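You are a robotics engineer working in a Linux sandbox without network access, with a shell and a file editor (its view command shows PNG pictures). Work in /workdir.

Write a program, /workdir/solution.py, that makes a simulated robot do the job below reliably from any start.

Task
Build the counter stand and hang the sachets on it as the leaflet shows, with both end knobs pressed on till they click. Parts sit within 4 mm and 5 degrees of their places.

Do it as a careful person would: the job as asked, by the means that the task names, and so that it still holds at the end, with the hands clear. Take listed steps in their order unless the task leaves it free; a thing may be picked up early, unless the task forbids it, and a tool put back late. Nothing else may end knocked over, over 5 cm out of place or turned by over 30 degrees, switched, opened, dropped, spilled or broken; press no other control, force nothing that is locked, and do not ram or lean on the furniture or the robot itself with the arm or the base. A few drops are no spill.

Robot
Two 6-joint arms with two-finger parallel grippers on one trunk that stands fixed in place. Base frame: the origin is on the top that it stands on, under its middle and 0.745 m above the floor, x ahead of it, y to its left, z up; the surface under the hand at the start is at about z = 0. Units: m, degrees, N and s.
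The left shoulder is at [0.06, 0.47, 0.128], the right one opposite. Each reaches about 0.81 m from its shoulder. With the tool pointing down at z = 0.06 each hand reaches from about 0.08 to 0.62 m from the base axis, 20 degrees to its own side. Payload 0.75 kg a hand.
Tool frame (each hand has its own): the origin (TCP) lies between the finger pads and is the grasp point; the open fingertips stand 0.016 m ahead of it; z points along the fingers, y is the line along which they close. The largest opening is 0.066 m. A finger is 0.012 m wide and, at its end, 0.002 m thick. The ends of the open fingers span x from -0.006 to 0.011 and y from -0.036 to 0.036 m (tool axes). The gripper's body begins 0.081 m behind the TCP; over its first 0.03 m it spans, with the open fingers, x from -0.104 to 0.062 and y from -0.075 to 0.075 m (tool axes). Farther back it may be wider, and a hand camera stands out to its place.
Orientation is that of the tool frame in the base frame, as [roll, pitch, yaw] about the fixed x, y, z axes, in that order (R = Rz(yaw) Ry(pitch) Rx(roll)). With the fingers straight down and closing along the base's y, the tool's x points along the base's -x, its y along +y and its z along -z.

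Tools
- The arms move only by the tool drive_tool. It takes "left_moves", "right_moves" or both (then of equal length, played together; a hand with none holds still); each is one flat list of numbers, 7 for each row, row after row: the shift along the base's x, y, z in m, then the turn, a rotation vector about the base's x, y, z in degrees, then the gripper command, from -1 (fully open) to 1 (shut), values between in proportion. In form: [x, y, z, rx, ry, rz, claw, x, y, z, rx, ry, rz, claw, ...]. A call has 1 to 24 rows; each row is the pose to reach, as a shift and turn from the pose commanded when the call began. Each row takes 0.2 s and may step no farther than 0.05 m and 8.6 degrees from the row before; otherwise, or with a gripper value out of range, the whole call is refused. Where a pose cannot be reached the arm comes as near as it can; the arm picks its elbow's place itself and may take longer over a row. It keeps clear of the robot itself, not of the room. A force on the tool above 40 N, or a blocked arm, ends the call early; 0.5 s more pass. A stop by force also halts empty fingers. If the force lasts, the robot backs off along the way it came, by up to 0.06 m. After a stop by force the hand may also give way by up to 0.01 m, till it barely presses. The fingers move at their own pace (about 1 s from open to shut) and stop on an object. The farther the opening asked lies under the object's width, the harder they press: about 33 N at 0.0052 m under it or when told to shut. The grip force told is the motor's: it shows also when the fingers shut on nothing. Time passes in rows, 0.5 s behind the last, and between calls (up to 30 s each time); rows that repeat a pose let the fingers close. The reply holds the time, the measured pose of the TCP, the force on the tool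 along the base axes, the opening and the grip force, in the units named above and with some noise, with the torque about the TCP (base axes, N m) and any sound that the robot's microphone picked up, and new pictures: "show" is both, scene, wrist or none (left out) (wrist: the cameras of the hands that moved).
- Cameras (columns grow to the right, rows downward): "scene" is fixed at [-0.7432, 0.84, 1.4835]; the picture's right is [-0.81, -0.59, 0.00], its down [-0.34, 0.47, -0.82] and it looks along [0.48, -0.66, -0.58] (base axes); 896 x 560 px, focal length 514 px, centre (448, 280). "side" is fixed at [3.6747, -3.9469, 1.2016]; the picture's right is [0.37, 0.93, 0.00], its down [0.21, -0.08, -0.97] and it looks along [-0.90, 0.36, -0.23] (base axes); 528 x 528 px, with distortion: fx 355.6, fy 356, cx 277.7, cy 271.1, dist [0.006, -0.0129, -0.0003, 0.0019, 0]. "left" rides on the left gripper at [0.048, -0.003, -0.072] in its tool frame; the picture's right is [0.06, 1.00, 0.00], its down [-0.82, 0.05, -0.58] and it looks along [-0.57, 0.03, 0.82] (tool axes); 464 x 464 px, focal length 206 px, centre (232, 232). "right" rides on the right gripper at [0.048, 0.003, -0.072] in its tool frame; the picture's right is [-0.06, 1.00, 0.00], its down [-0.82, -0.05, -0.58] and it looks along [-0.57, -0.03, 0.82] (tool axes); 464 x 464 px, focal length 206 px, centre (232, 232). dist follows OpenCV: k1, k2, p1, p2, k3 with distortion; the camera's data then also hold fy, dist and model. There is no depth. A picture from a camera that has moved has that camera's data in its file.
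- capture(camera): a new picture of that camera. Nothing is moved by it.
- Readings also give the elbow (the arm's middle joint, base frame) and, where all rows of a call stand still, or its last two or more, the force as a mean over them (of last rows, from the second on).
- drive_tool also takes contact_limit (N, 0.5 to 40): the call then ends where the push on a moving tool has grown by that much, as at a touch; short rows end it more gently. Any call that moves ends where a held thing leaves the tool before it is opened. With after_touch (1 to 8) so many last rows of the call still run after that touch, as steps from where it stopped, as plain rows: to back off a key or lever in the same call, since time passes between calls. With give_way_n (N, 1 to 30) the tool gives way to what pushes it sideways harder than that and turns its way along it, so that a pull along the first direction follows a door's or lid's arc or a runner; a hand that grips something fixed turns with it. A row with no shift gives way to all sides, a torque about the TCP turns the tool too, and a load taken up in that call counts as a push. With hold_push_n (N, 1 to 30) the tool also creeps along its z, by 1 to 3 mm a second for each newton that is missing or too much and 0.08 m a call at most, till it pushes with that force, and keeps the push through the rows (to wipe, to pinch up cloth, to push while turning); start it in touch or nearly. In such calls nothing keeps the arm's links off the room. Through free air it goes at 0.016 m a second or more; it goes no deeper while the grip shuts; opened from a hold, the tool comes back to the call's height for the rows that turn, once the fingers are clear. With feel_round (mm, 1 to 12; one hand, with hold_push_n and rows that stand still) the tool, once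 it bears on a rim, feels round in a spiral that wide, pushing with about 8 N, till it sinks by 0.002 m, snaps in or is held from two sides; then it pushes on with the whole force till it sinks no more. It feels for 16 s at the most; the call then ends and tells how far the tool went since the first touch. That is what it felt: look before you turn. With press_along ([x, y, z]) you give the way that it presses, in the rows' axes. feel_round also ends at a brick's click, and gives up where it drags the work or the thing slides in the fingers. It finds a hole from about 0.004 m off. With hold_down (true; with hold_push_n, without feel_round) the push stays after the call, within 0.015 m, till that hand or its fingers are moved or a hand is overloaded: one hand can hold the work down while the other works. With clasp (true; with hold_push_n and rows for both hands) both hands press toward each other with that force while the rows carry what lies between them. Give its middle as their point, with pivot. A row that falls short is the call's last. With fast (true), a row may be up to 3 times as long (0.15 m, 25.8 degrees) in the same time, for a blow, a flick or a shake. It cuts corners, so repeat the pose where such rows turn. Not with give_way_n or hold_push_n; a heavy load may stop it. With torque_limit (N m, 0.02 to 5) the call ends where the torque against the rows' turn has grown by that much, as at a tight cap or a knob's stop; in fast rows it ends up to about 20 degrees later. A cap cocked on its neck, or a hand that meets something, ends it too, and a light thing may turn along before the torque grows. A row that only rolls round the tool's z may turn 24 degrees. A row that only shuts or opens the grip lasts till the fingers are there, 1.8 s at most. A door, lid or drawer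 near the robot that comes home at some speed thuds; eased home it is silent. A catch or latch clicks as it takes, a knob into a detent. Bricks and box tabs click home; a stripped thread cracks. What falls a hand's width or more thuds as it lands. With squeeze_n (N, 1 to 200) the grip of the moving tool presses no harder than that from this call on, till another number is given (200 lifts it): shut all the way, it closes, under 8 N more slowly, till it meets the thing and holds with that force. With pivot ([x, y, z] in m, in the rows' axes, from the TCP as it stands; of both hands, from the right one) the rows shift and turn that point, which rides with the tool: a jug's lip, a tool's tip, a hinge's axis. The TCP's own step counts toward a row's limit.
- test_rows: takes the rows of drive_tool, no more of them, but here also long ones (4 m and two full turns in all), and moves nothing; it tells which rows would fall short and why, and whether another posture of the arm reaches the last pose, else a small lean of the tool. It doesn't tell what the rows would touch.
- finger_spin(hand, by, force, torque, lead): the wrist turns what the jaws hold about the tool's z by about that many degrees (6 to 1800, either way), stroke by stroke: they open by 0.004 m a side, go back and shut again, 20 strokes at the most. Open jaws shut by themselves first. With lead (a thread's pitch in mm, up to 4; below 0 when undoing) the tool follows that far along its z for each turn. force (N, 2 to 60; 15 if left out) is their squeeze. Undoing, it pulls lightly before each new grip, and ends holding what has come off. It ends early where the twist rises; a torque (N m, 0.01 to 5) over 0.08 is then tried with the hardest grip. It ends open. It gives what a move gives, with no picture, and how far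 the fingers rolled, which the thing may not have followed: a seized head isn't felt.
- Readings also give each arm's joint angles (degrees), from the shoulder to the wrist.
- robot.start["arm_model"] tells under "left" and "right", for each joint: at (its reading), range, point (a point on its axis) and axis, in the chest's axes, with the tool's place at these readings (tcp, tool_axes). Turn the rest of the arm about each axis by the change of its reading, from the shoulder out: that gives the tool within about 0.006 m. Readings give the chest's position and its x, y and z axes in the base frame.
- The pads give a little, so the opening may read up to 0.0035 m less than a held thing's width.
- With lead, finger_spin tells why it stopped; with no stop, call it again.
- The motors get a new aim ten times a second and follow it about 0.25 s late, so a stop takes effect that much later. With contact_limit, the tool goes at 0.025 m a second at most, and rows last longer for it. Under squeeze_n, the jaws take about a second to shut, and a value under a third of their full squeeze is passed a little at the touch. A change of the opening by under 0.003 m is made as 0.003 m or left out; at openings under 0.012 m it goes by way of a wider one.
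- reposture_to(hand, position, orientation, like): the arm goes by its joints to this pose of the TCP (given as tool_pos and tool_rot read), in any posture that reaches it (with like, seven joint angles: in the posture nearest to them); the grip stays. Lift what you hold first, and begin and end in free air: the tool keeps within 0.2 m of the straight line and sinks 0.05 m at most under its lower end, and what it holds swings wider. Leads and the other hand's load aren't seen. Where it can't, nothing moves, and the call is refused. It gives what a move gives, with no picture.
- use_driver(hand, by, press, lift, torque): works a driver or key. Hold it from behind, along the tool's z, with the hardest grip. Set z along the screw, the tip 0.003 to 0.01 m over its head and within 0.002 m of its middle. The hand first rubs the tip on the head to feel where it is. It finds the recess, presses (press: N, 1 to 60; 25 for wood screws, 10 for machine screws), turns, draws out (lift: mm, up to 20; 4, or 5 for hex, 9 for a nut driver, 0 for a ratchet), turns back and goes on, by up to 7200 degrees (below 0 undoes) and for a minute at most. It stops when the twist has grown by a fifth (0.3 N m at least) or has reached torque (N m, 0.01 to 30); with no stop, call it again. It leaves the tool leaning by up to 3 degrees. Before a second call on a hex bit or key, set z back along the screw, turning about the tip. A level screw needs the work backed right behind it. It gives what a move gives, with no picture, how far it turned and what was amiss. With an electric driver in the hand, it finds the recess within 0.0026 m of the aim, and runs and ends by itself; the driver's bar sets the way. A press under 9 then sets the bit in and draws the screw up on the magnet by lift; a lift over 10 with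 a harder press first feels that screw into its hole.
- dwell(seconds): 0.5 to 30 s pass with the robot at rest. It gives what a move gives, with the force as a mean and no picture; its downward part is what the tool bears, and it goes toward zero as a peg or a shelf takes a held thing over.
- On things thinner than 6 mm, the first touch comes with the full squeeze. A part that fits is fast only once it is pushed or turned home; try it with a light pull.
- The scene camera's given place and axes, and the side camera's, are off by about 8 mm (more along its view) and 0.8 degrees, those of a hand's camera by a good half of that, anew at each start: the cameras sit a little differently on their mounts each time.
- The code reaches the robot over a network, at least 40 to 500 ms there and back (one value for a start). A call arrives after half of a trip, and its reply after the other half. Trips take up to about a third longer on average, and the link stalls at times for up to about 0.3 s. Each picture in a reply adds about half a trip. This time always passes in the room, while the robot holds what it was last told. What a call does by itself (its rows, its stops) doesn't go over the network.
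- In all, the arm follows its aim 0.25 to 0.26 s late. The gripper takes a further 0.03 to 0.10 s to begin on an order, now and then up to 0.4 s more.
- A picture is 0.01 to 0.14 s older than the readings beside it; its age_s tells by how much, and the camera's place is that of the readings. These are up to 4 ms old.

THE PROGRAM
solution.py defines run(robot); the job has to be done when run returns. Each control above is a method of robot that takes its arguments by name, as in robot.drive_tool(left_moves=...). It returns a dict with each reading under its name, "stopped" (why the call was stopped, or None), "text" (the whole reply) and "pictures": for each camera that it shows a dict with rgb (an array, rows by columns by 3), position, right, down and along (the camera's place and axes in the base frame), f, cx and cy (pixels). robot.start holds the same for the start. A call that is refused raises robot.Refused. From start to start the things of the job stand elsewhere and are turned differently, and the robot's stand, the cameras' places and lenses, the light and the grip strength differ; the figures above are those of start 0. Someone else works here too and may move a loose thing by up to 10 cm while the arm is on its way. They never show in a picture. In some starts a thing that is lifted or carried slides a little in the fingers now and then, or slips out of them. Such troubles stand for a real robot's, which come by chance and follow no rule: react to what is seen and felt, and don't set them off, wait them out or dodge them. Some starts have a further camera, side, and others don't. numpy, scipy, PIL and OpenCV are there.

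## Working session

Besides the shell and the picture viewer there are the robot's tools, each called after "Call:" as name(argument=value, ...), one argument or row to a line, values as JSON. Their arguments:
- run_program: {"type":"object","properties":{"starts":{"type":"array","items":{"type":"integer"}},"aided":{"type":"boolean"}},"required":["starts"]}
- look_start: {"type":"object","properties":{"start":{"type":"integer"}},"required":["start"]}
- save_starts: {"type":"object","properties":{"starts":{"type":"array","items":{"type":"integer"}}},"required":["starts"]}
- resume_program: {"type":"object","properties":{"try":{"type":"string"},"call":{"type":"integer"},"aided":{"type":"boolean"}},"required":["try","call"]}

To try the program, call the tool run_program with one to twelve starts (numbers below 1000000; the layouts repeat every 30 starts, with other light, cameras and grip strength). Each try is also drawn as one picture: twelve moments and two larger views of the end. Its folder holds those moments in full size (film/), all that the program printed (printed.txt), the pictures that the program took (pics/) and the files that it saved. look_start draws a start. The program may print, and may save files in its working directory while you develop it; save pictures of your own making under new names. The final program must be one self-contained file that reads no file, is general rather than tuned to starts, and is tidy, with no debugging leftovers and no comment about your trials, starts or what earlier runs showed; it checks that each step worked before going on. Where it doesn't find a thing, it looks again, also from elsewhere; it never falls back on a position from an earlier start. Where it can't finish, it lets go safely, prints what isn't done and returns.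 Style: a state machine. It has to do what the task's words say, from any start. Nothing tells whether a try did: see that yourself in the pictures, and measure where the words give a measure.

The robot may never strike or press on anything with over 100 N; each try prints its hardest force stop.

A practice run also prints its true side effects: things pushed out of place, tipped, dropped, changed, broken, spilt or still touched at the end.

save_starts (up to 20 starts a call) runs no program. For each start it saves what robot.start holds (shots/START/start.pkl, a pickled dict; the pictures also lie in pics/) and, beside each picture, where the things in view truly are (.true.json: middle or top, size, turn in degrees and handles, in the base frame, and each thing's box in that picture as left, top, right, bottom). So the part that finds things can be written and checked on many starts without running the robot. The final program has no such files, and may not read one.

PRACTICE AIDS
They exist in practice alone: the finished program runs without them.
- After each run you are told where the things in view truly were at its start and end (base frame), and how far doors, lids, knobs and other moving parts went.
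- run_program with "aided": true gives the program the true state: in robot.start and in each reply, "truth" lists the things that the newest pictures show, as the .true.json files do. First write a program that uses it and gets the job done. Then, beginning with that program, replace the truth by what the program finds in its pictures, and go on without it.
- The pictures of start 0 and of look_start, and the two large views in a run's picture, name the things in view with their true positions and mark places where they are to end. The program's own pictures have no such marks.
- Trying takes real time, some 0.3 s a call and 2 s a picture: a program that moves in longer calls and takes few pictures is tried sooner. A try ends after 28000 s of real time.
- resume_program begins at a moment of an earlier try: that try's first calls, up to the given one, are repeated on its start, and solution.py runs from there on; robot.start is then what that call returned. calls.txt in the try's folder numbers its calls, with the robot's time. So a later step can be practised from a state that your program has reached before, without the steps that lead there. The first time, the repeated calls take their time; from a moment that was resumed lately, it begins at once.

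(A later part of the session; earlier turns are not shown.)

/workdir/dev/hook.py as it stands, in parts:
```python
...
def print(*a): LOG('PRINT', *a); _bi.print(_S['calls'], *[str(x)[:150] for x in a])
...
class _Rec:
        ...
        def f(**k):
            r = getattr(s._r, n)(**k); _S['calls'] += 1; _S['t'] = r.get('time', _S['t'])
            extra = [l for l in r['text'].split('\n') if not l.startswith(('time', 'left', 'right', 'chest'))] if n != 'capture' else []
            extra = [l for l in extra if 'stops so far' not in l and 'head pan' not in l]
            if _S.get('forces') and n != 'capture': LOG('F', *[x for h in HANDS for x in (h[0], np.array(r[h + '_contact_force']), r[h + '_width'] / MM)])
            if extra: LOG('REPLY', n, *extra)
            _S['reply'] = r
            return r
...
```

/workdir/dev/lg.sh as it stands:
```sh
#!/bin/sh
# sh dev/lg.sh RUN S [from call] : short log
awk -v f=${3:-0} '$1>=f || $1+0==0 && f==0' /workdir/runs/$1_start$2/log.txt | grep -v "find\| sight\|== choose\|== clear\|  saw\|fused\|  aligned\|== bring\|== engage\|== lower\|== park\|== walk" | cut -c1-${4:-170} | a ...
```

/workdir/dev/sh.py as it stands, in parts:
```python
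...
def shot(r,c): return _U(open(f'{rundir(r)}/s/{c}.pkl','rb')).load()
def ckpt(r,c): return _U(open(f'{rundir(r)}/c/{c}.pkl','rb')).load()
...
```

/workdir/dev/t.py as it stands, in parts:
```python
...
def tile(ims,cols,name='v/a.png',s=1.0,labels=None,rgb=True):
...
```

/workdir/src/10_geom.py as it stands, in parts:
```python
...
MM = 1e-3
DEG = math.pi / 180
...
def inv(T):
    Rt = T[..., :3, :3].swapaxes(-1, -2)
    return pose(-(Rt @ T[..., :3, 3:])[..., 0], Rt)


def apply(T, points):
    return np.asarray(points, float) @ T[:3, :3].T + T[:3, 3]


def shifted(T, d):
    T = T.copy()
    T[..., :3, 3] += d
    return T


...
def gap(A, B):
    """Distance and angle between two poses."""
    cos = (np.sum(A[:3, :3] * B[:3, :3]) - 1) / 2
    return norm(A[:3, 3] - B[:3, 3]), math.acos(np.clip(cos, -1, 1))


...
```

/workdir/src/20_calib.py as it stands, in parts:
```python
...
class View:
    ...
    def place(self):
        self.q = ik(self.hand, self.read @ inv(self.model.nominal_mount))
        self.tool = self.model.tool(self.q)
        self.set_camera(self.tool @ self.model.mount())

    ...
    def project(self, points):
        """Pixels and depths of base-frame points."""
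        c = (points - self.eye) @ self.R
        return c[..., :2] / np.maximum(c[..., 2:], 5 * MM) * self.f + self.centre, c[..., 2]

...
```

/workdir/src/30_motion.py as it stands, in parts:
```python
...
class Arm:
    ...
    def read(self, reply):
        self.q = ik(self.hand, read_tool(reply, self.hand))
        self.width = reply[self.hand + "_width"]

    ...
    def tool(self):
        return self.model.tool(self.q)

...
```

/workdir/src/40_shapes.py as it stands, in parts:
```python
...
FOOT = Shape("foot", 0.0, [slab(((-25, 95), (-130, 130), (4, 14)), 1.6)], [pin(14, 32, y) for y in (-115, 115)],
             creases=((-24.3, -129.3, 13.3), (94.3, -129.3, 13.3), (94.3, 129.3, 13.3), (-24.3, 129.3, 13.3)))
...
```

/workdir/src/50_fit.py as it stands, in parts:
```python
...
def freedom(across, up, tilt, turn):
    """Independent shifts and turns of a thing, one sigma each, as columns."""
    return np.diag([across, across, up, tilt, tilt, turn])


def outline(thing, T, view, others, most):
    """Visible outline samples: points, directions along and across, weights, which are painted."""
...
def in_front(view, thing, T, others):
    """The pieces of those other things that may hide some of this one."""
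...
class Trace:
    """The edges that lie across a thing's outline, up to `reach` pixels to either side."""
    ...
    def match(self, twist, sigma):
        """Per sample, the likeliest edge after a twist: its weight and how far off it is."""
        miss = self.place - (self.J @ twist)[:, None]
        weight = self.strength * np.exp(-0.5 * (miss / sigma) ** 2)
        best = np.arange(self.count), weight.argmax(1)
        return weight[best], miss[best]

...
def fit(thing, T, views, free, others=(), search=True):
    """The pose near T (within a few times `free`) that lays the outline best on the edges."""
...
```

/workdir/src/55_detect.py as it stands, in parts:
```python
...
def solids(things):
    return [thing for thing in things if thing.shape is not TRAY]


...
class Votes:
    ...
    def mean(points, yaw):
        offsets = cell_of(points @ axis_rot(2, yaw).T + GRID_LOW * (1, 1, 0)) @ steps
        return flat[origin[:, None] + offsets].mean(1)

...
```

View /workdir/v/b.png

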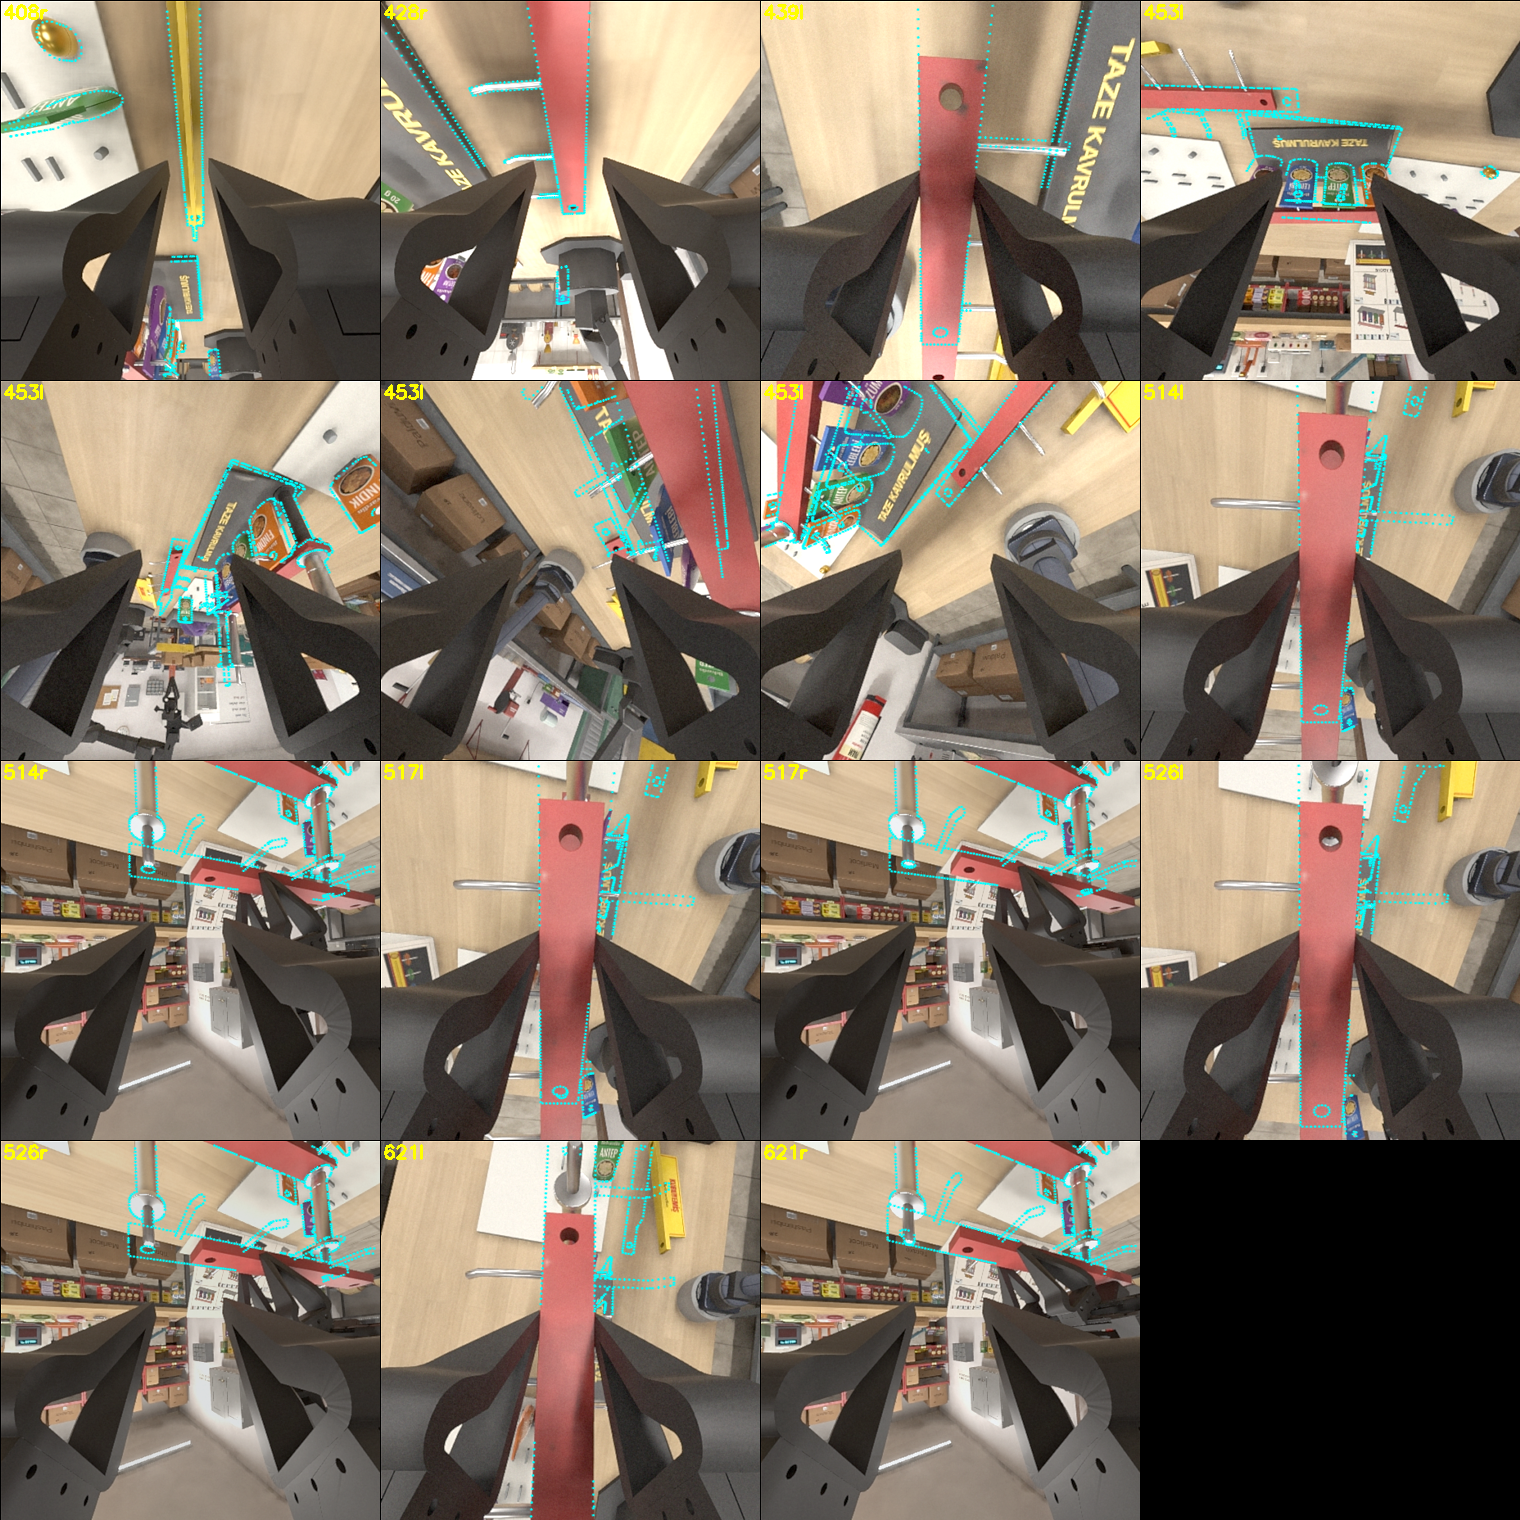

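```bash
cd /workdir && cat src/50_fit.py; awk '$1>=425 && $1<=466' runs/023_start10/log.txt | cut -c1-150
```

```text
# ----------------------------------------------------------------------------
# Fitting.  A shape's outline is laid on the edges in one or more views.
# ----------------------------------------------------------------------------
WOOD = np.array([200, 168, 128], np.float32)
PAINTS = {      # middle hue, half its range; saturation from, to; value from, to
    "red": (3, 11, 0.40, 2, 0.25, 2), "orange": (22, 7, 0.58, 2, 0.3, 2), "yellow": (43, 9, 0.56, 2, 0.3, 2),
    "gold": (40, 9, 0.54, 2, 0.25, 2), "green": (115, 45, 0.24, 2, 0.12, 2), "blue": (220, 24, 0.28, 2, 0.12, 2),
    "purple": (290, 32, 0.26, 2, 0.12, 2), "black": (0, 999, -1, 0.5, -1, 0.4), "grey": (0, 999, -1, 0.3, -1, 0.56),
    "chrome": (0, 999, -1, 0.25, 0.4, 0.8), "white": (0, 999, -1, 0.2, 0.72, 9), "wood": (33, 8, 0.23, 0.5, 0.42, 2),
    "steel": (0, 999, -1, 0.24, -1, 0.74), "soot": (0, 999, -1, 0.36, -1, 0.55), "peach": (19, 8, 0.2, 2, 0.3, 2),
    "mint": (115, 45, 0.12, 2, 0.12, 2), "sky": (224, 26, 0.1, 2, 0.12, 2), "lilac": (295, 36, 0.1, 2, 0.12, 2)}
GLOSSY = {"grey": "steel", "black": "soot"}     # how dark paints may look where they catch the light
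PALE = {"orange": "peach", "green": "mint", "blue": "sky", "purple": "lilac"}     # how foil looks at a grazing angle


def to_hsv(colours):
    return cv2.cvtColor(np.ascontiguousarray(colours, np.float32), cv2.COLOR_RGB2HSV)


def likeness(paint, hsv):
    """How like a paint (0..1) each colour is."""
    hue, spread, s_low, s_high, v_low, v_high = PAINTS[paint]
    h, s, v = hsv[..., 0], hsv[..., 1], hsv[..., 2]
    margins = [(spread - np.abs((h - hue + 180) % 360 - 180)) / (2 + 0.3 * spread),
               np.minimum(s - s_low, s_high - s) / 0.12, np.minimum(v - v_low, v_high - v) / 0.1]
    return np.clip(0.5 + np.minimum.reduce(margins), 0, 1)


def hidden(view, points, pieces=()):
    """Which points the view's own fingers, the other hand or the given pieces hide."""
    return pierced(view.eye, points, [*finger_planes(view.tool, view.width), *view.screens, *pieces])


def wood_samples(view, loose):
    """The picture's own colours where it shows bare bench top."""
    grid = np.mgrid[8:view.rgb.shape[1]:12, 8:view.rgb.shape[0]:12].reshape(2, -1).T
    points = view.on_plane(grid, 0)
    keep = (np.abs(points[:, 0] - 0.33) < 0.3) & (np.abs(points[:, 1]) < 0.5)
    keep[keep] = ~hidden(view, points[keep])
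    colours = view.rgb[grid[keep, 1], grid[keep, 0]].astype(np.float32).reshape(-1, 3)
    if not len(colours):
        return colours
    h, s, v = to_hsv(colours[None] * view.gain / 255)[0].T
    return colours[(np.abs(h - 33) < 6 + 12 * loose) & (np.abs(s - 0.36) < 0.1 + 0.1 * loose) & (v > 0.5 - 0.35 * loose)]


def balance(view, usual):
    """Sets the view's gains so that the bench top has the colour WOOD."""
    view.gain = usual
    samples = wood_samples(view, loose=0.4)
    if len(samples) > 60:
        view.gain = WOOD / np.median(samples, 0)


def nudged(T, twist, about):
    return shifted(turned(T, rot(twist[3:]), about), twist[:3])


def freedom(across, up, tilt, turn):
    """Independent shifts and turns of a thing, one sigma each, as columns."""
    return np.diag([across, across, up, tilt, tilt, turn])


def outline(thing, T, view, others, most):
    """Visible outline samples: points, directions along and across, weights, which are painted."""
    shape, edges = thing.shape, thing.shape.edges
    sight = edges.point - apply(inv(T), view.eye)
    index = np.flatnonzero((np.sum(edges.face * sight, 1) < 0) != (np.sum(edges.other_face * sight, 1) < 0))
    pixels, depth = view.project(apply(T, edges.point[index]))
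    across = np.cross(edges.along[index], unit(sight[index]))
    length = shape.SPACING * norm(across) * view.f / np.maximum(depth, 0.01)
    shown = view.inside(pixels, depth, 5)
    if not shown.any():
        return None
    index, across, length = index[shown], unit(across[shown]), np.minimum(length[shown], 4)
    total = np.cumsum(length)
    picks = np.unique(np.searchsorted(total, np.arange(1.0, total[-1], max(3.0, total[-1] / most))))
    index, across = index[picks], across[picks]
    across *= np.sign(np.sum(across * edges.out[index], 1))[:, None]
    rim = ~edges.other_face[index].any(1)
    probe = edges.point[index] + np.where(rim[:, None], 2.5 * MM * edges.face[index], 0.8 * MM * across)
    eye = apply(inv(T), view.eye)
    keep = ~pierced(eye, probe, shape.planes) & ~hidden(view, apply(T, probe), others)
    keep &= edges.bold[index] | ~edges.painted[index] | ~pierced(eye, probe, shape.painted_planes, 3.0)
    if not keep.any():
        return None
    index = index[keep]
    return apply(T, edges.point[index]), edges.along[index] @ T[:3, :3].T, across[keep] @ T[:3, :3].T, edges.painted[index]


def in_front(view, thing, T, others):
    """The pieces of those other things that may hide some of this one."""
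    middle, pieces = apply(T, thing.shape.middle) - view.eye, []
    for other in others:
        there = other.middle - view.eye
        spread = math.asin(min(1, thing.shape.radius / norm(middle))) + math.asin(min(1, other.shape.radius / norm(there)))
        if other is not thing and angle(middle, there) < spread:
            pieces += other.planes()
    return pieces


class Trace:
    """The edges that lie across a thing's outline, up to `reach` pixels to either side."""

    def __init__(self, thing, T, views, others, reach, most=90):
        self.reach, self.about = reach, apply(T, thing.shape.middle)
        steps = np.arange(-reach - 3, reach + 4)
        rows, self.owner, edges = [np.zeros((0, 6))], [], []
        for (part, there), (k, view) in itertools.product(thing.parts(T), enumerate(views)):
            seen = outline(part, there, view, in_front(view, part, there, others), most)
            if seen is None:
                continue
            points, along, across, painted = seen
            pixels, depth = view.project(points)
            way = unit(view.project(points + 0.1 * MM * along)[0] - pixels)
            normal = np.column_stack([way[:, 1], -way[:, 0]])
            scale = np.sum((view.project(points + 0.1 * MM * across)[0] - pixels) * normal, 1) / (0.1 * MM)
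            line = pixels[:, None] + (normal * np.sign(scale)[:, None])[:, None] * steps[:, None]
            strips = np.array([view.colours(line + side * way[:, None]) for side in (-1.0, 0.0, 1.0)])
            edges.append(self.find_edges(strips, painted, part.colour))
            rows.append(np.hstack([across, np.cross(points - self.about, across)]) * np.abs(scale)[:, None])
            self.owner += [k] * len(points)
        self.J, self.owner = np.vstack(rows), np.array(self.owner, int)
        self.count = len(self.J)
        if self.count:
            self.place, self.strength = np.concatenate(edges, 1)

    def find_edges(self, strips, painted, paint):
        """Along each strip, where the edges are and how like the thing's outline they look."""
        profiles = strips.mean(0)
        change, aside = norm(profiles[:, 2:] - profiles[:, :-2]), (strips[2] - strips[0])
        aside = norm(aside[:, 2:-4] + aside[:, 3:-3] + aside[:, 4:-2]) / 3
        square = 1 / (1 + (aside / (0.55 * change[:, 2:-2] + 0.01)) ** 4)
        slope = change / (0.25 + profiles[:, 1:-1].mean(2))
        before, here, after = slope[:, 1:-3], slope[:, 2:-2], slope[:, 3:-1]
        peak = (here > before) & (here >= after)
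        between = 0.5 * (after - before) / np.maximum(2 * here - before - after, 1e-6) * peak
        hsv = to_hsv(profiles)
        like = np.where(painted[:, None], likeness(GLOSSY.get(paint, paint), hsv), likeness("chrome", hsv))
        outer = np.minimum(like[:, 5:-1], like[:, 6:])
        like = np.maximum(like, 0.7 * likeness(PALE[paint], hsv)) if paint in PALE else like
        inner = np.maximum.reduce([like[:, :-6], like[:, 1:-5], like[:, 2:-4]])
        floor = np.where(painted & (paint not in ("chrome", "grey")), 0.08, 0.35)[:, None]
        return (np.arange(-self.reach, self.reach + 1) + between,
                peak * square * (1 - np.exp(-(here / 0.13) ** 2)) * (floor + (1 - floor) * inner * (1 - 0.85 * outer)))

    def match(self, twist, sigma):
        """Per sample, the likeliest edge after a twist: its weight and how far off it is."""
        miss = self.place - (self.J @ twist)[:, None]
        weight = self.strength * np.exp(-0.5 * (miss / sigma) ** 2)
        best = np.arange(self.count), weight.argmax(1)
        return weight[best], miss[best]

    def scores(self, twists, sigma):
        """Mean edge strength under each of many twists (rows)."""
        kernel = np.exp(-0.5 * (np.arange(-8, 9) / sigma) ** 2)
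        table = np.minimum(ndimage.convolve1d(self.strength, kernel, axis=1, mode="constant"), 1)
        table = np.pad(table, ((0, 0), (1, 1))).astype(np.float32)
        column = np.clip(np.rint(twists @ self.J.T) + self.reach + 1, 0, table.shape[1] - 1).astype(np.int32)
        return table.ravel()[column + np.arange(self.count, dtype=np.int32) * table.shape[1]].mean(1)


Fit = namedtuple("Fit", "T score count rows", defaults=[None])      # rows: weighted (slopes by twist, miss)
DRAWS = np.random.default_rng(0).standard_normal((400, 6))


def fit(thing, T, views, free, others=(), search=True):
    """The pose near T (within a few times `free`) that lays the outline best on the edges."""
    about, x = apply(T, thing.shape.middle), np.zeros(free.shape[1])
    size = norm(norm(free[:3])) + 0.6 * thing.shape.radius * norm(norm(free[3:]))
    pixels = size * max([view.f / max(norm(about - view.eye), 0.07) for view in views], default=0)
    stages = [("cloud", 1.2), ("cloud", 0.4), ("descent", 2.0), ("scan", 1.8)] if search else [("descent", 2.0)]
    for stage, spread in stages + [("descent", 1.2)]:
        reach = 5 if stage == "descent" else int(np.clip(1.8 * spread * pixels, 4, 45))
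        trace = Trace(thing, nudged(T, free @ x, about), views, others, reach, 50 if stage == "cloud" else 90)
        if trace.count < 6:
            return Fit(T, 0.0, 0)
        A, step = trace.J @ free, np.zeros_like(x)
        for shrink in (1.0, 0.5, 0.25):
            if stage == "descent":
                weight, miss = trace.match(free @ step, spread * (0.5 + 0.5 * shrink))
                step += np.linalg.solve(A.T * weight @ A + np.eye(len(x)), A.T @ (weight * miss) - x - step)
                continue
            if stage == "cloud":
                tries, sigma = spread * shrink * DRAWS[:, :len(x)], np.clip(0.22 * spread * pixels * shrink, 1, 4)
            else:
                directions = np.linalg.eigh(A.T @ A)[1].T
                tries, sigma = np.vstack([np.outer(np.linspace(-5, 5, 81) * shrink, d) for d in directions]), 1.0
            tries = np.vstack([step, step + tries])
            step = tries[np.argmax(trace.scores(tries @ free.T, sigma) - 0.003 * np.sum((x + tries) ** 2, 1))]
        x = x + step
    weight, miss = trace.match(free @ step, 1.0)
    return Fit(nudged(T, free @ x, about), float(weight.mean()), trace.count, np.column_stack([trace.J, miss]) * np.sqrt(weight)[:, None])


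def twist_of(move, about):
    return np.r_[apply(move, about) - about, rotvec(move[:3, :3])]


def recentred(about, to):
    """Takes twists about one point to the same twists about another."""
    return np.block([[np.eye(3), -skew(to - about)], [np.zeros((3, 3)), np.eye(3)]])


def fused(sightings, count):
    """The unknowns (in sigmas) that best explain the sightings, odd ones discounted, and their covariance.

    A sighting is the twist by each unknown, the twist that was seen and the rows of its fit."""
    A = [rows[:, :6] @ slopes for slopes, _, rows in sightings]
    b = [rows[:, :6] @ seen + rows[:, 6] for _, seen, rows in sightings]
    trust = np.ones(len(sightings))
    for _ in range(6):
        spread = np.linalg.inv(np.eye(count) + sum(t * a.T @ a for t, a in zip(trust, A)))
        x = spread @ sum((t * a.T @ v for t, a, v in zip(trust, A, b)), np.zeros(count))
        misfit = [np.sum((a @ x - v) ** 2) - np.sum(rows[:, 6] ** 2) for a, v, (_, _, rows) in zip(A, b, sightings)]
        trust = 1 / (1 + np.maximum(misfit, 0) / 12)
    return x, spread


def paint_match(thing, T, views, others=()):
    """How far the thing's place in the views has its paint."""
    shape, likes = thing.shape, [[0.0]]
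    for view in views:
        eye = apply(inv(T), view.eye)
        points = apply(T, shape.core[~pierced(eye, shape.core, shape.planes[len(shape.painted_planes):])])
        pixels, depth = view.project(points)
        shown = view.inside(pixels, depth) & ~hidden(view, points, in_front(view, thing, T, others))
        if shown.any():
            hsv = to_hsv(view.colours(pixels[shown][None]))
            like = likeness({**GLOSSY, **PALE}.get(thing.colour, thing.colour), hsv)
            likes.append(np.maximum(like, likeness("white", hsv))[0] if thing.colour == "chrome" else like[0])
    return float(np.mean(np.concatenate(likes)))
425 715 parked at [82.0 132.7 2.5]
428 719 sight red rail 0.66 81 0.99 [0.5 2.8 0.5] 0.54
428 719 == choose
428 719 == pick left red rail step 6, red rail lean 15 cost 0.37
432 732 sight red rail 0.36 78 0.77 [1.6 -8.9 0.2] 0.03
434 734 sight red rail 0.42 75 0.84 [-0.0 -1.2 0.4] 0.03
437 739 grip 29.60 30.00 [-0.3 -0.9 0.3]
439 741 sight red rail 0.53 55 0.88 [-0.0 -7.6 0.6] 0.85
439 741 == bring
441 748 REPLY drive_tool stopped in row 5 (left hand): the arm was blocked; the commanded pose is now the measured one
441 748 PRINT Trouble: the move was stopped: stopped in row 5 (left hand): the arm was blocked; the commanded pose is now the measured one
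441 748 == recover
442 749 REPLY drive_tool heard: thud
442 749 == choose
442 749 == search
453 772 find red rail 0.32 [179.1 -44.0 11.2] 0.11
453 772 == choose
453 772 == pick left red rail step 6, red rail lean 0 cost 0.43
456 780 sight red rail 0.55 66 0.99 [-0.4 5.8 1.6] 0.09
458 782 sight red rail 0.56 67 0.99 [-0.0 0.9 0.2] 0.04
463 790 grip 31.40 30.00 [0.3 -0.6 0.1]
465 792 sight red rail 0.35 49 0.95 [0.2 4.4 0.3] 8.00
465 792 == bring
```

```bash
cd /workdir && sh dev/lg.sh 023 9 0 | sed -n '5,14p' | cut -c1-1500; sh dev/lg.sh 023 9 355 | head -12 | cut -c1-300
```

```text
45 126 foot [379.5 -139.2] 109.92 planned [379.1 -141.8] 110.63
45 126 == pick left black post [120.0 180.0] lean 0 cost 0.00 52 grip 8.60 9.00 [0.1 -1.3 0.6];
58 149 parked at [121.0 177.9 0.1] 67 grip 9.60 9.00 [0.1 0.1 -0.2];
74 186 foot [297.7 -24.8] 178.66 planned [285.0 -23.9] 180.00
74 186 == pick left black post step 2, black post lean 0 cost 0.00 80 grip 8.60 9.00 [-0.2 -0.0 0.1]; p [1.3 0.2 0.8] 0.30; p [1.4 0.1 1.2] 0.36; p [0.2 1.1 0.0] 0.21; p [1.0 -0.7 0.2] 0.34; 105 entry [2.9 -3.6 10.0] 1.00; p [1.8 -0.6 0.4] 0.35; p [0.3 0.1 0.6] 0.20; 117 entry [1.8 -1.8 11.5] 0.44; p [1.2 0.5 0.5] 0.21; p [1.8 0.0 0.4] 0.13; 129 entry [3.1 -3.4 11.2] 0.67; p [1.2 -0.3 0.8] 0.10; p [1.5 -1.0 0.9] 0.08; 141 entry [3.3 -1.2 11.7] 0.49; p [2.8 0.2 0.7] 0.11; p [1.7 1.2 0.5] 0.13; 153 entry [3.4 -4.7 11.5] 1.12; p [0.1 -0.3 0.8] 0.33; 162 entry [5.7 -7.0 11.2] 1.30; p [1.2 -0.6 1.0] 0.29; p [0.0 0.2 0.9] 0.03; 174 entry [2.2 -2.7 11.2] 1.27; p [1.5 0.7 1.1] 0.14; p [0.7 0.3 0.8] 0.11; 186 entry [3.2 -7.7 11.4] 1.20; p [0.6 0.1 0.4] 0.32; 195 entry [7.6 -6.1 11.1] 1.48; p [0.7 -0.6 0.3] 0.31; 204 entry [-0.5 -3.3 11.3] 0.41;
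207 292 PRINT Trouble: the black post does not go on
207 292 == recover p [0.1 0.6 0.1] 0.11; 222 entry [-0.4 -1.4 -0.5] 0.40; 225 home [-0.3 -0.8 0.4] 0.18;
225 316 == release 229 left [-0.7 -1.0 0.3] 0.30;
229 320 == pick right black post step 2, black post lean 0 cost 0.00 236 grip 8.90 9.00 [0.8 0.2 0.6]; p [-0.2 0.7 -1.2] 0.08; 250 entry [0.4 -0.7 0.0] 0.28; 253 home [0.5 -0.7 0.8] 0.58;
253 353 == release 257 left [0.3 -1.1 0.4] 0.18;
 357 left [0.1 -0.1 0.3] 0.64;
357 488 == pick left orange sachet step 4, orange sachet lean 0 cost 1.18 365 grip 1.40 3.00 [-0.2 -0.6 -0.0];
369 517 REPLY drive_tool heard: thud stopped in row 15 (left hand): the held thing left the tool; the commanded pose is now the measured one
369 517 PRINT Trouble: the move was stopped: stopped in row 15 (left hand): the held thing left the tool; the commanded pose is now the measured one
369 517 == recover
370 518 == search
379 537 == pick left orange sachet step 4, orange sachet lean 0 cost 1.17 388 grip 1.40 3.00 [0.6 -0.8 0.3]; p [-1.6 1.7 0.2] 0.39; p [-0.9 -0.7 -1.6] 0.29; p [-1.0 0.6 -1.4] 0.23; 410 entry [0.9 0.7 -1.5] 0.35; 413 home [-0.4 -0.1 -0.8] 0.27;
413 583 == release 417 left [-0.6 0.3 -0.0] 1.68;
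417 587 == pick right purple sachet step 4, purple sachet lean 12 cost 1.37 425 grip 1.90 3.00 [0.4 -0.4 1.1]; p [-1.5 0.3 0.3] 0.92; 442 entry [0.1 -0.6 1.5] 0.23; 445 home [-0.7 -1.2 1.2] 0.45;
445 635 == release 449 left [-1.9 0.3 0.3] 2.33;
449 639 == inspect
452 644 inspect step 4, orange sachet True [-1.0 0.5 0.4] 2.18
```

```bash
cd /workdir && sed -n '100,106p' runs/023_start9/calls.txt | cut -c1-300; python dev/sh.py 023_9 102 105 219 222 && cat > /tmp/a.py <<'E'
exec(open('/workdir/dev/sh.py').read().split("if __name__")[0])
for c in (102,105,219,222):
    D=shot('023_9',c)
    for v in D['views']: print(c,v.hand,np.round(v.tool[:3,3]/MM,1),np.round(v.q/DEG,1))
for c in (90,):
    pass
import os
print(sorted(int(f[:-4]) for f in os.listdir('/workdir/runs/023_start9/c'))[:20])
E
python /tmp/a.py; awk '$1>=100 && $1<=106' runs/023_start9/err.txt | cut -c1-200
```

```text
100 220.8 s drive_tool
101 220.9 s capture
102 221.0 s capture
103 223.0 s drive_tool
104 223.1 s capture
105 223.2 s capture
106 225.4 s drive_tool
102 left [304.3  88.9 159.1] [-56.4  17.4  80.3  -2.5  79.2   5.8]
102 right [231.5  43.  101.1] [ 86.5  24.3  99.8 -76.1  43.   53.7]
105 left [305.5  87.3 157.5] [-56.4  17.   81.2  -2.4  77.2   5.8]
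105 right [231.7  41.6 102.1] [ 86.5  24.3  99.7 -76.1  43.   53.7]
219 left [298.7  90.5 160.4] [-57.1   2.2 105.4  -2.6  43.1   5.6]
219 right [333.6  31.5  68.8] [47.3 39.6 76.3 55.6 60.9 79. ]
222 left [299.   88.9 149. ] [-57.1   3.1 106.5  -2.9  41.1   5.7]
222 right [333.8  32.   69.2] [47.3 39.6 76.2 55.6 60.9 78.9]
[15, 25, 32, 45, 54, 61, 74, 82, 90, 207, 209, 216, 222, 225, 229, 238, 244, 250, 253, 257]
100 left -1.000 0.000 0.000 1.000 -1.000 -1.000 0.127 0.028 -0.057 -0.137 0.140 0.073 0.133 0.058 -0.073 0.101 0.065 0.283 -0.039 0.064 -0.034 -0.029 -0.090 -0.067 -56.407 17.426 80.291 -2.575 79.310 
```

View /workdir/v/a.png

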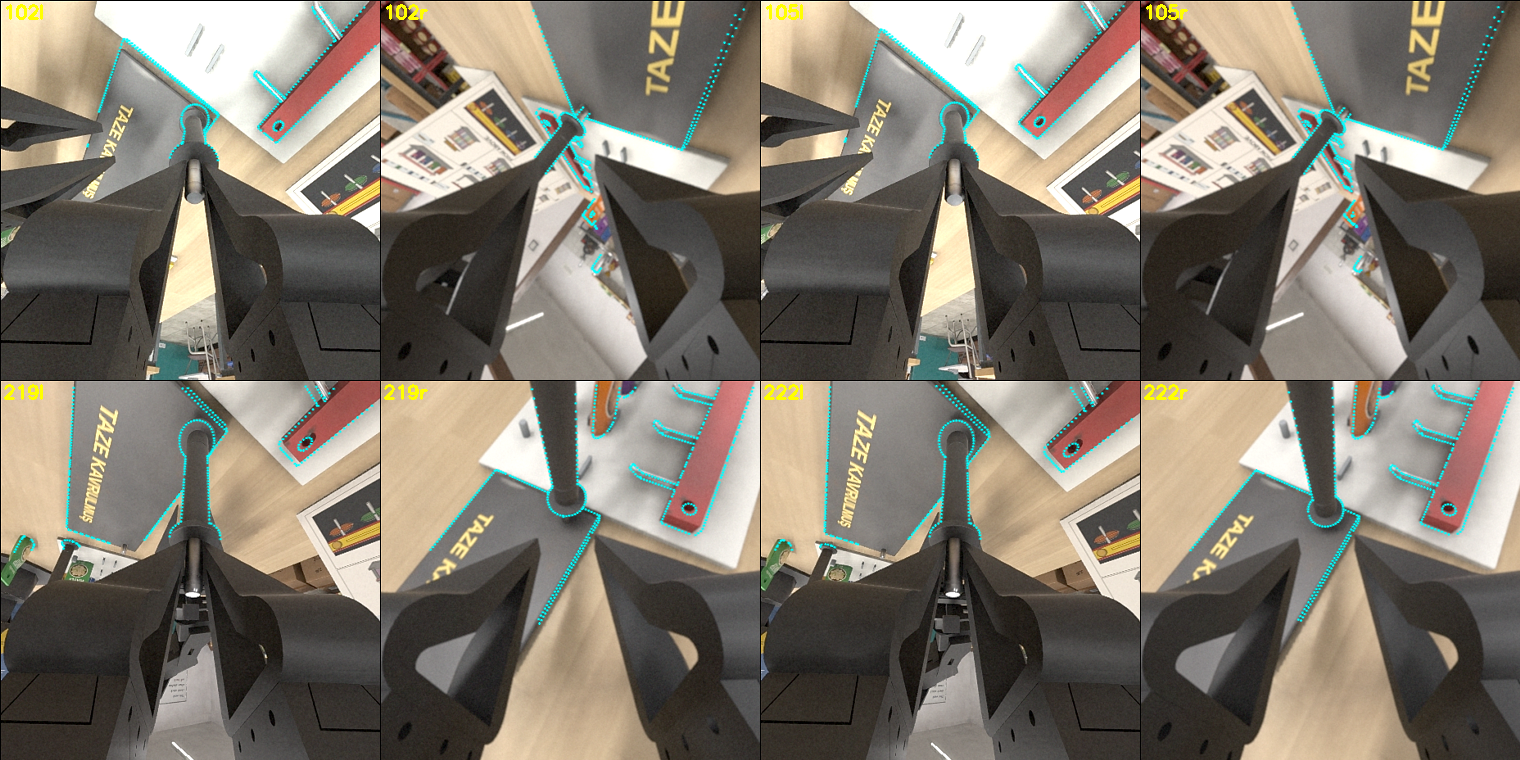

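```bash
cd /workdir && python dev/sh.py 023_9 102 105 -z 0.035 && cp v/a.png v/b.png && python dev/sh.py 023_9 102 105 -z 0.035 -n && python - <<'E'
import cv2,numpy as np
cv2.imwrite('/workdir/v/a.png',np.vstack([cv2.imread('/workdir/v/b.png'),cv2.imread('/workdir/v/a.png')]))
E
awk '$1>=86 && $1<=106' runs/023_start9/log.txt | cut -c1-150
```

```text
88 214   saw l stand 0.62 43 [0.6 3.7 -0.8] 1.56
88 214   saw r stand 0.71 88 [1.8 -2.7 -0.4] 1.75
88 214   saw r black post 0.73 26 [-0.6 0.8 2.2] 1.52
88 214   saw l black post 0.34 31 [-0.1 8.0 1.5] 1.98
88 214   aligned stand [1.0 0.7 0.0] left [-0.4 2.9 -0.8] right [1.0 -2.5 -0.9] black post [-0.1 8.2 1.4]
90 214   saw l stand 0.61 43 [-0.6 2.9 -1.0] 0.40
90 214   saw r stand 0.72 88 [1.0 -3.0 -0.7] 0.73
90 214   saw r black post 0.67 26 [1.3 -4.9 0.2] 0.82
90 214   saw l black post 0.36 33 [0.4 0.4 0.1] 1.04
90 214   aligned stand [0.1 0.1 0.0] left [-0.7 2.7 -0.7] right [0.9 -2.5 -1.0] black post [0.4 0.5 0.1]
90 214 == engage
93 216   saw l stand 0.57 46 [-0.7 2.9 -0.8] 0.64
93 216   saw r stand 0.69 84 [0.9 -2.7 -0.8] 0.54
93 216   saw r black post 0.64 30 [1.8 -5.0 -0.1] 0.64
93 216   saw l black post 0.25 32 [-0.3 -0.2 0.0] 0.43
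93 216   aligned stand [0.0 0.1 0.0] left [-0.7 2.7 -1.2] right [1.0 -2.1 -1.0] black post [-0.2 -0.7 0.1]
93 216 poised [1.3 0.2 0.8] 0.30
96 218   saw l stand 0.58 46 [-0.7 2.8 -1.2] 0.38
96 218   saw r stand 0.71 84 [1.0 -2.3 -0.8] 0.50
96 218   saw r black post 0.64 31 [2.1 -4.8 0.2] 0.53
96 218   saw l black post 0.26 31 [-0.2 -0.1 0.0] 0.33
96 218   aligned stand [0.0 0.1 0.0] left [-0.7 2.6 -1.3] right [1.0 -2.0 -1.0] black post [0.0 -0.7 0.1]
96 218 poised [1.4 0.1 1.2] 0.36
99 219   saw l stand 0.59 46 [-0.6 2.8 -1.4] 0.30
99 219   saw r stand 0.71 84 [1.0 -2.3 -0.9] 0.50
99 219   saw r black post 0.64 30 [1.8 -4.6 0.2] 0.40
99 219   saw l black post 0.30 32 [-0.1 0.0 0.0] 0.18
99 219   aligned stand [0.0 0.1 0.0] left [-0.7 2.7 -1.1] right [0.9 -2.0 -1.1] black post [-0.0 0.1 0.0]
99 219 poised [0.2 1.1 0.0] 0.21
102 221   saw l stand 0.61 45 [-0.7 2.6 -1.2] 0.27
102 221   saw r stand 0.70 84 [1.0 -2.3 -1.0] 0.55
102 221   saw r black post 0.57 32 [1.8 -4.5 -0.2] 0.51
102 221   saw l black post 0.27 32 [-0.1 -0.1 0.0] 0.27
102 221   aligned stand [0.0 0.1 0.0] left [-0.7 2.4 -1.0] right [1.0 -1.9 -1.2] black post [-0.1 -0.4 0.0]
102 221 poised [1.0 -0.7 0.2] 0.34
105 223   saw l stand 0.55 46 [-0.7 2.5 -1.1] 0.20
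105 223   saw r stand 0.72 82 [1.1 -2.2 -0.8] 0.73
105 223   saw r black post 0.55 32 [-0.2 -0.8 0.1] 3.86
105 223   saw l black post 0.39 33 [-0.3 -0.1 -0.0] 0.65
105 223   aligned stand [0.1 0.3 0.0] left [-0.5 1.9 -1.0] right [1.0 -0.3 -1.5] black post [-1.4 1.6 0.5]
105 223 entry [2.9 -3.6 10.0] 1.00
```

View /workdir/v/a.png

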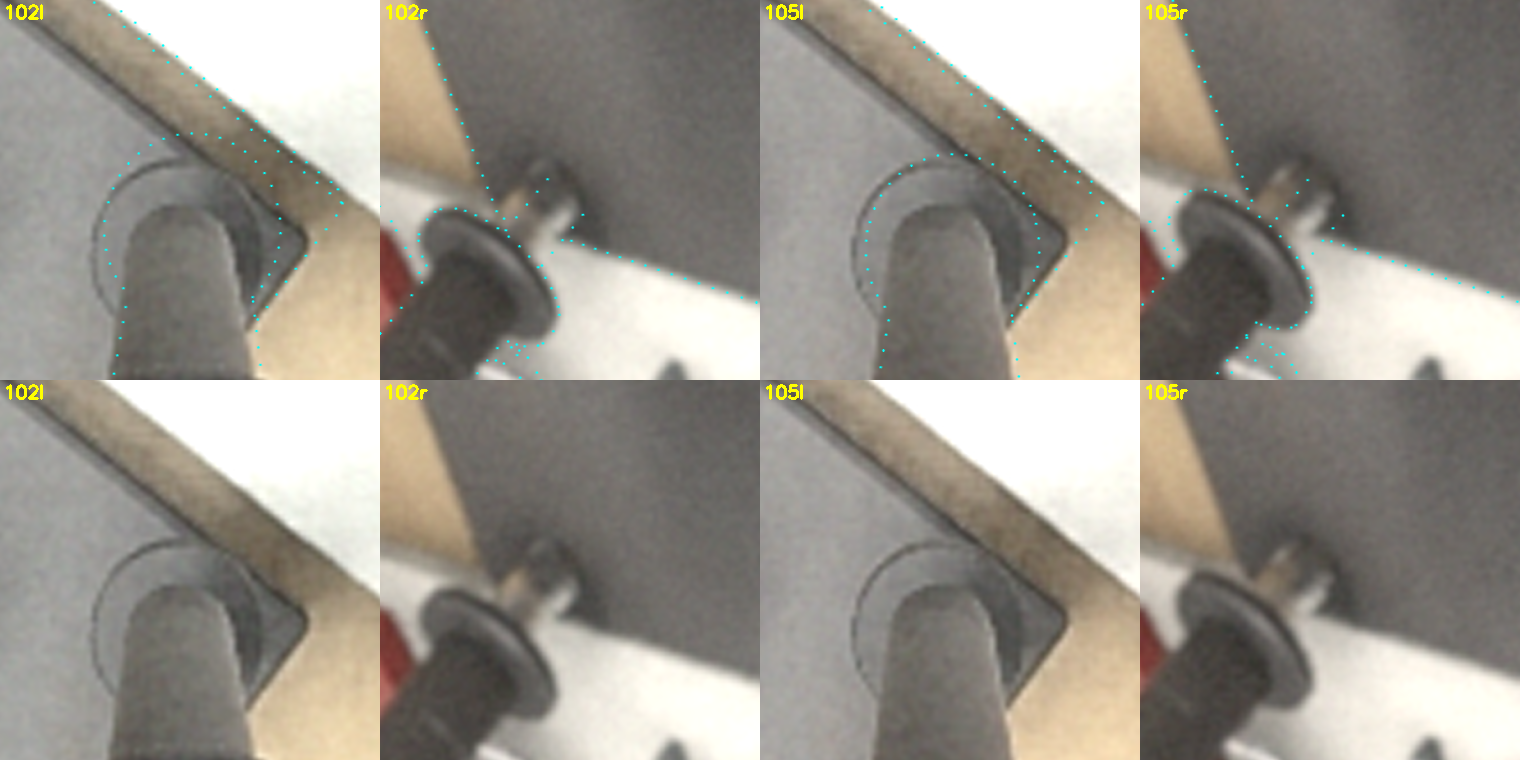

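```bash
cd /workdir && cat > /tmp/a.py <<'E'
exec(open('/workdir/dev/sh.py').read().split("if __name__")[0])
job,name,_=ckpt('023_9',82); D=shot('023_9',88)
foot=job.places[0].thing; print(name,foot.T[:3,3]/MM)
def marks(v,t,T,others,px=760):
    im=cv2.resize(np.uint8(255*np.clip(v.rgb*v.gain/255,0,1)**.75),(px,px),interpolation=cv2.INTER_CUBIC)
    o=outline(t,T,v,in_front(v,t,T,others),90); tr=Trace(t,T,[v],others,5); w,m=tr.match(np.zeros(6),1.0)
    for p,k in zip(v.project(o[0])[0],w): cv2.circle(im,tuple(np.int32((p+.5)*px/464)),2,(int(255*(1-k)),int(255*k),0),-1)
    return im,w.mean()
v=D['views'][0]; v.place(); ims=[]
others=[t for t in solids(D['things']) if t.shape is not FOOT]
for dy in (3.7,-2.7,-5):
    r=fit(foot,shifted(foot.T,(0,dy*MM,0)),[v],freedom(2.5*MM,1.5*MM,.4*DEG,.6*DEG)*.5,others,search=False)
    im,s=marks(v,foot,r.T,others); print(dy,r.score,(apply(r.T,inv(foot.T)[:3,:3]@(D['target']-foot.T[:3,3]))-D['target'])/MM,gap(r.T,foot.T)[1]/DEG); ims.append(im)
tile(ims[:2],2)
E
python /tmp/a.py; grep -n "class View" -A45 src/20_calib.py | head -70
```

```text
bring [297.72  -24.774   0.   ]
3.7 0.6328543629476074 [ 0.636  3.718 -0.317] 0.05532220950421
-2.7 0.6092946516501522 [ 0.595 -4.165 -0.251] 0.06083084153260063
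-5 0.6092241549036684 [ 0.574 -4.647 -0.276] 0.0815890046482437
51:class View:
52-    """One picture from a hand camera with the arm's state when it was taken."""
53-
54-    def __init__(self, model, picture, width):
55-        self.model, self.hand, self.width = model, model.hand, width
56-        self.rgb = np.ascontiguousarray(picture["rgb"])
57-        self.f = float(picture["f"])
58-        self.centre = np.array([picture["cx"], picture["cy"]]) - 0.5
59-        self.read = read_camera(picture)
60-        self.gain = np.ones(3, np.float32)
61-        self.screens = []
62-        self.place()
63-
64-    def place(self):
65-        self.q = ik(self.hand, self.read @ inv(self.model.nominal_mount))
66-        self.tool = self.model.tool(self.q)
67-        self.set_camera(self.tool @ self.model.mount())
68-
69-    def set_camera(self, T):
70-        self.T, self.eye, self.R = T, T[:3, 3], T[:3, :3]
71-
72-    def carry(self, move):
73-        """Moves the view as a whole."""
74-        self.tool = move @ self.tool
75-        self.set_camera(move @ self.T)
76-
77-    def project(self, points):
78-        """Pixels and depths of base-frame points."""
79-        c = (points - self.eye) @ self.R
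80-        return c[..., :2] / np.maximum(c[..., 2:], 5 * MM) * self.f + self.centre, c[..., 2]
81-
82-    def rays(self, pixels):
83-        n = (np.asarray(pixels, float) - self.centre) / self.f
84-        return unit(np.concatenate([n, np.ones(n.shape[:-1] + (1,))], -1) @ self.R.T)
85-
86-    def on_plane(self, pixels, z):
87-        d = self.rays(pixels)
88-        return self.eye + d * ((z - self.eye[2]) / np.minimum(d[..., 2], -1e-3))[..., None]
89-
90-    def colours(self, pixels):
91-        """Balanced colours (0..1) at a two-dimensional array of pixels."""
92-        samples = cv2.remap(self.rgb, pixels.astype(np.float32), None, cv2.INTER_LINEAR, borderMode=cv2.BORDER_REPLICATE)
93-        return samples * (self.gain / 255)
94-
95-    def inside(self, pixels, depth, border=2):
96-        h, w = self.rgb.shape[:2]
```

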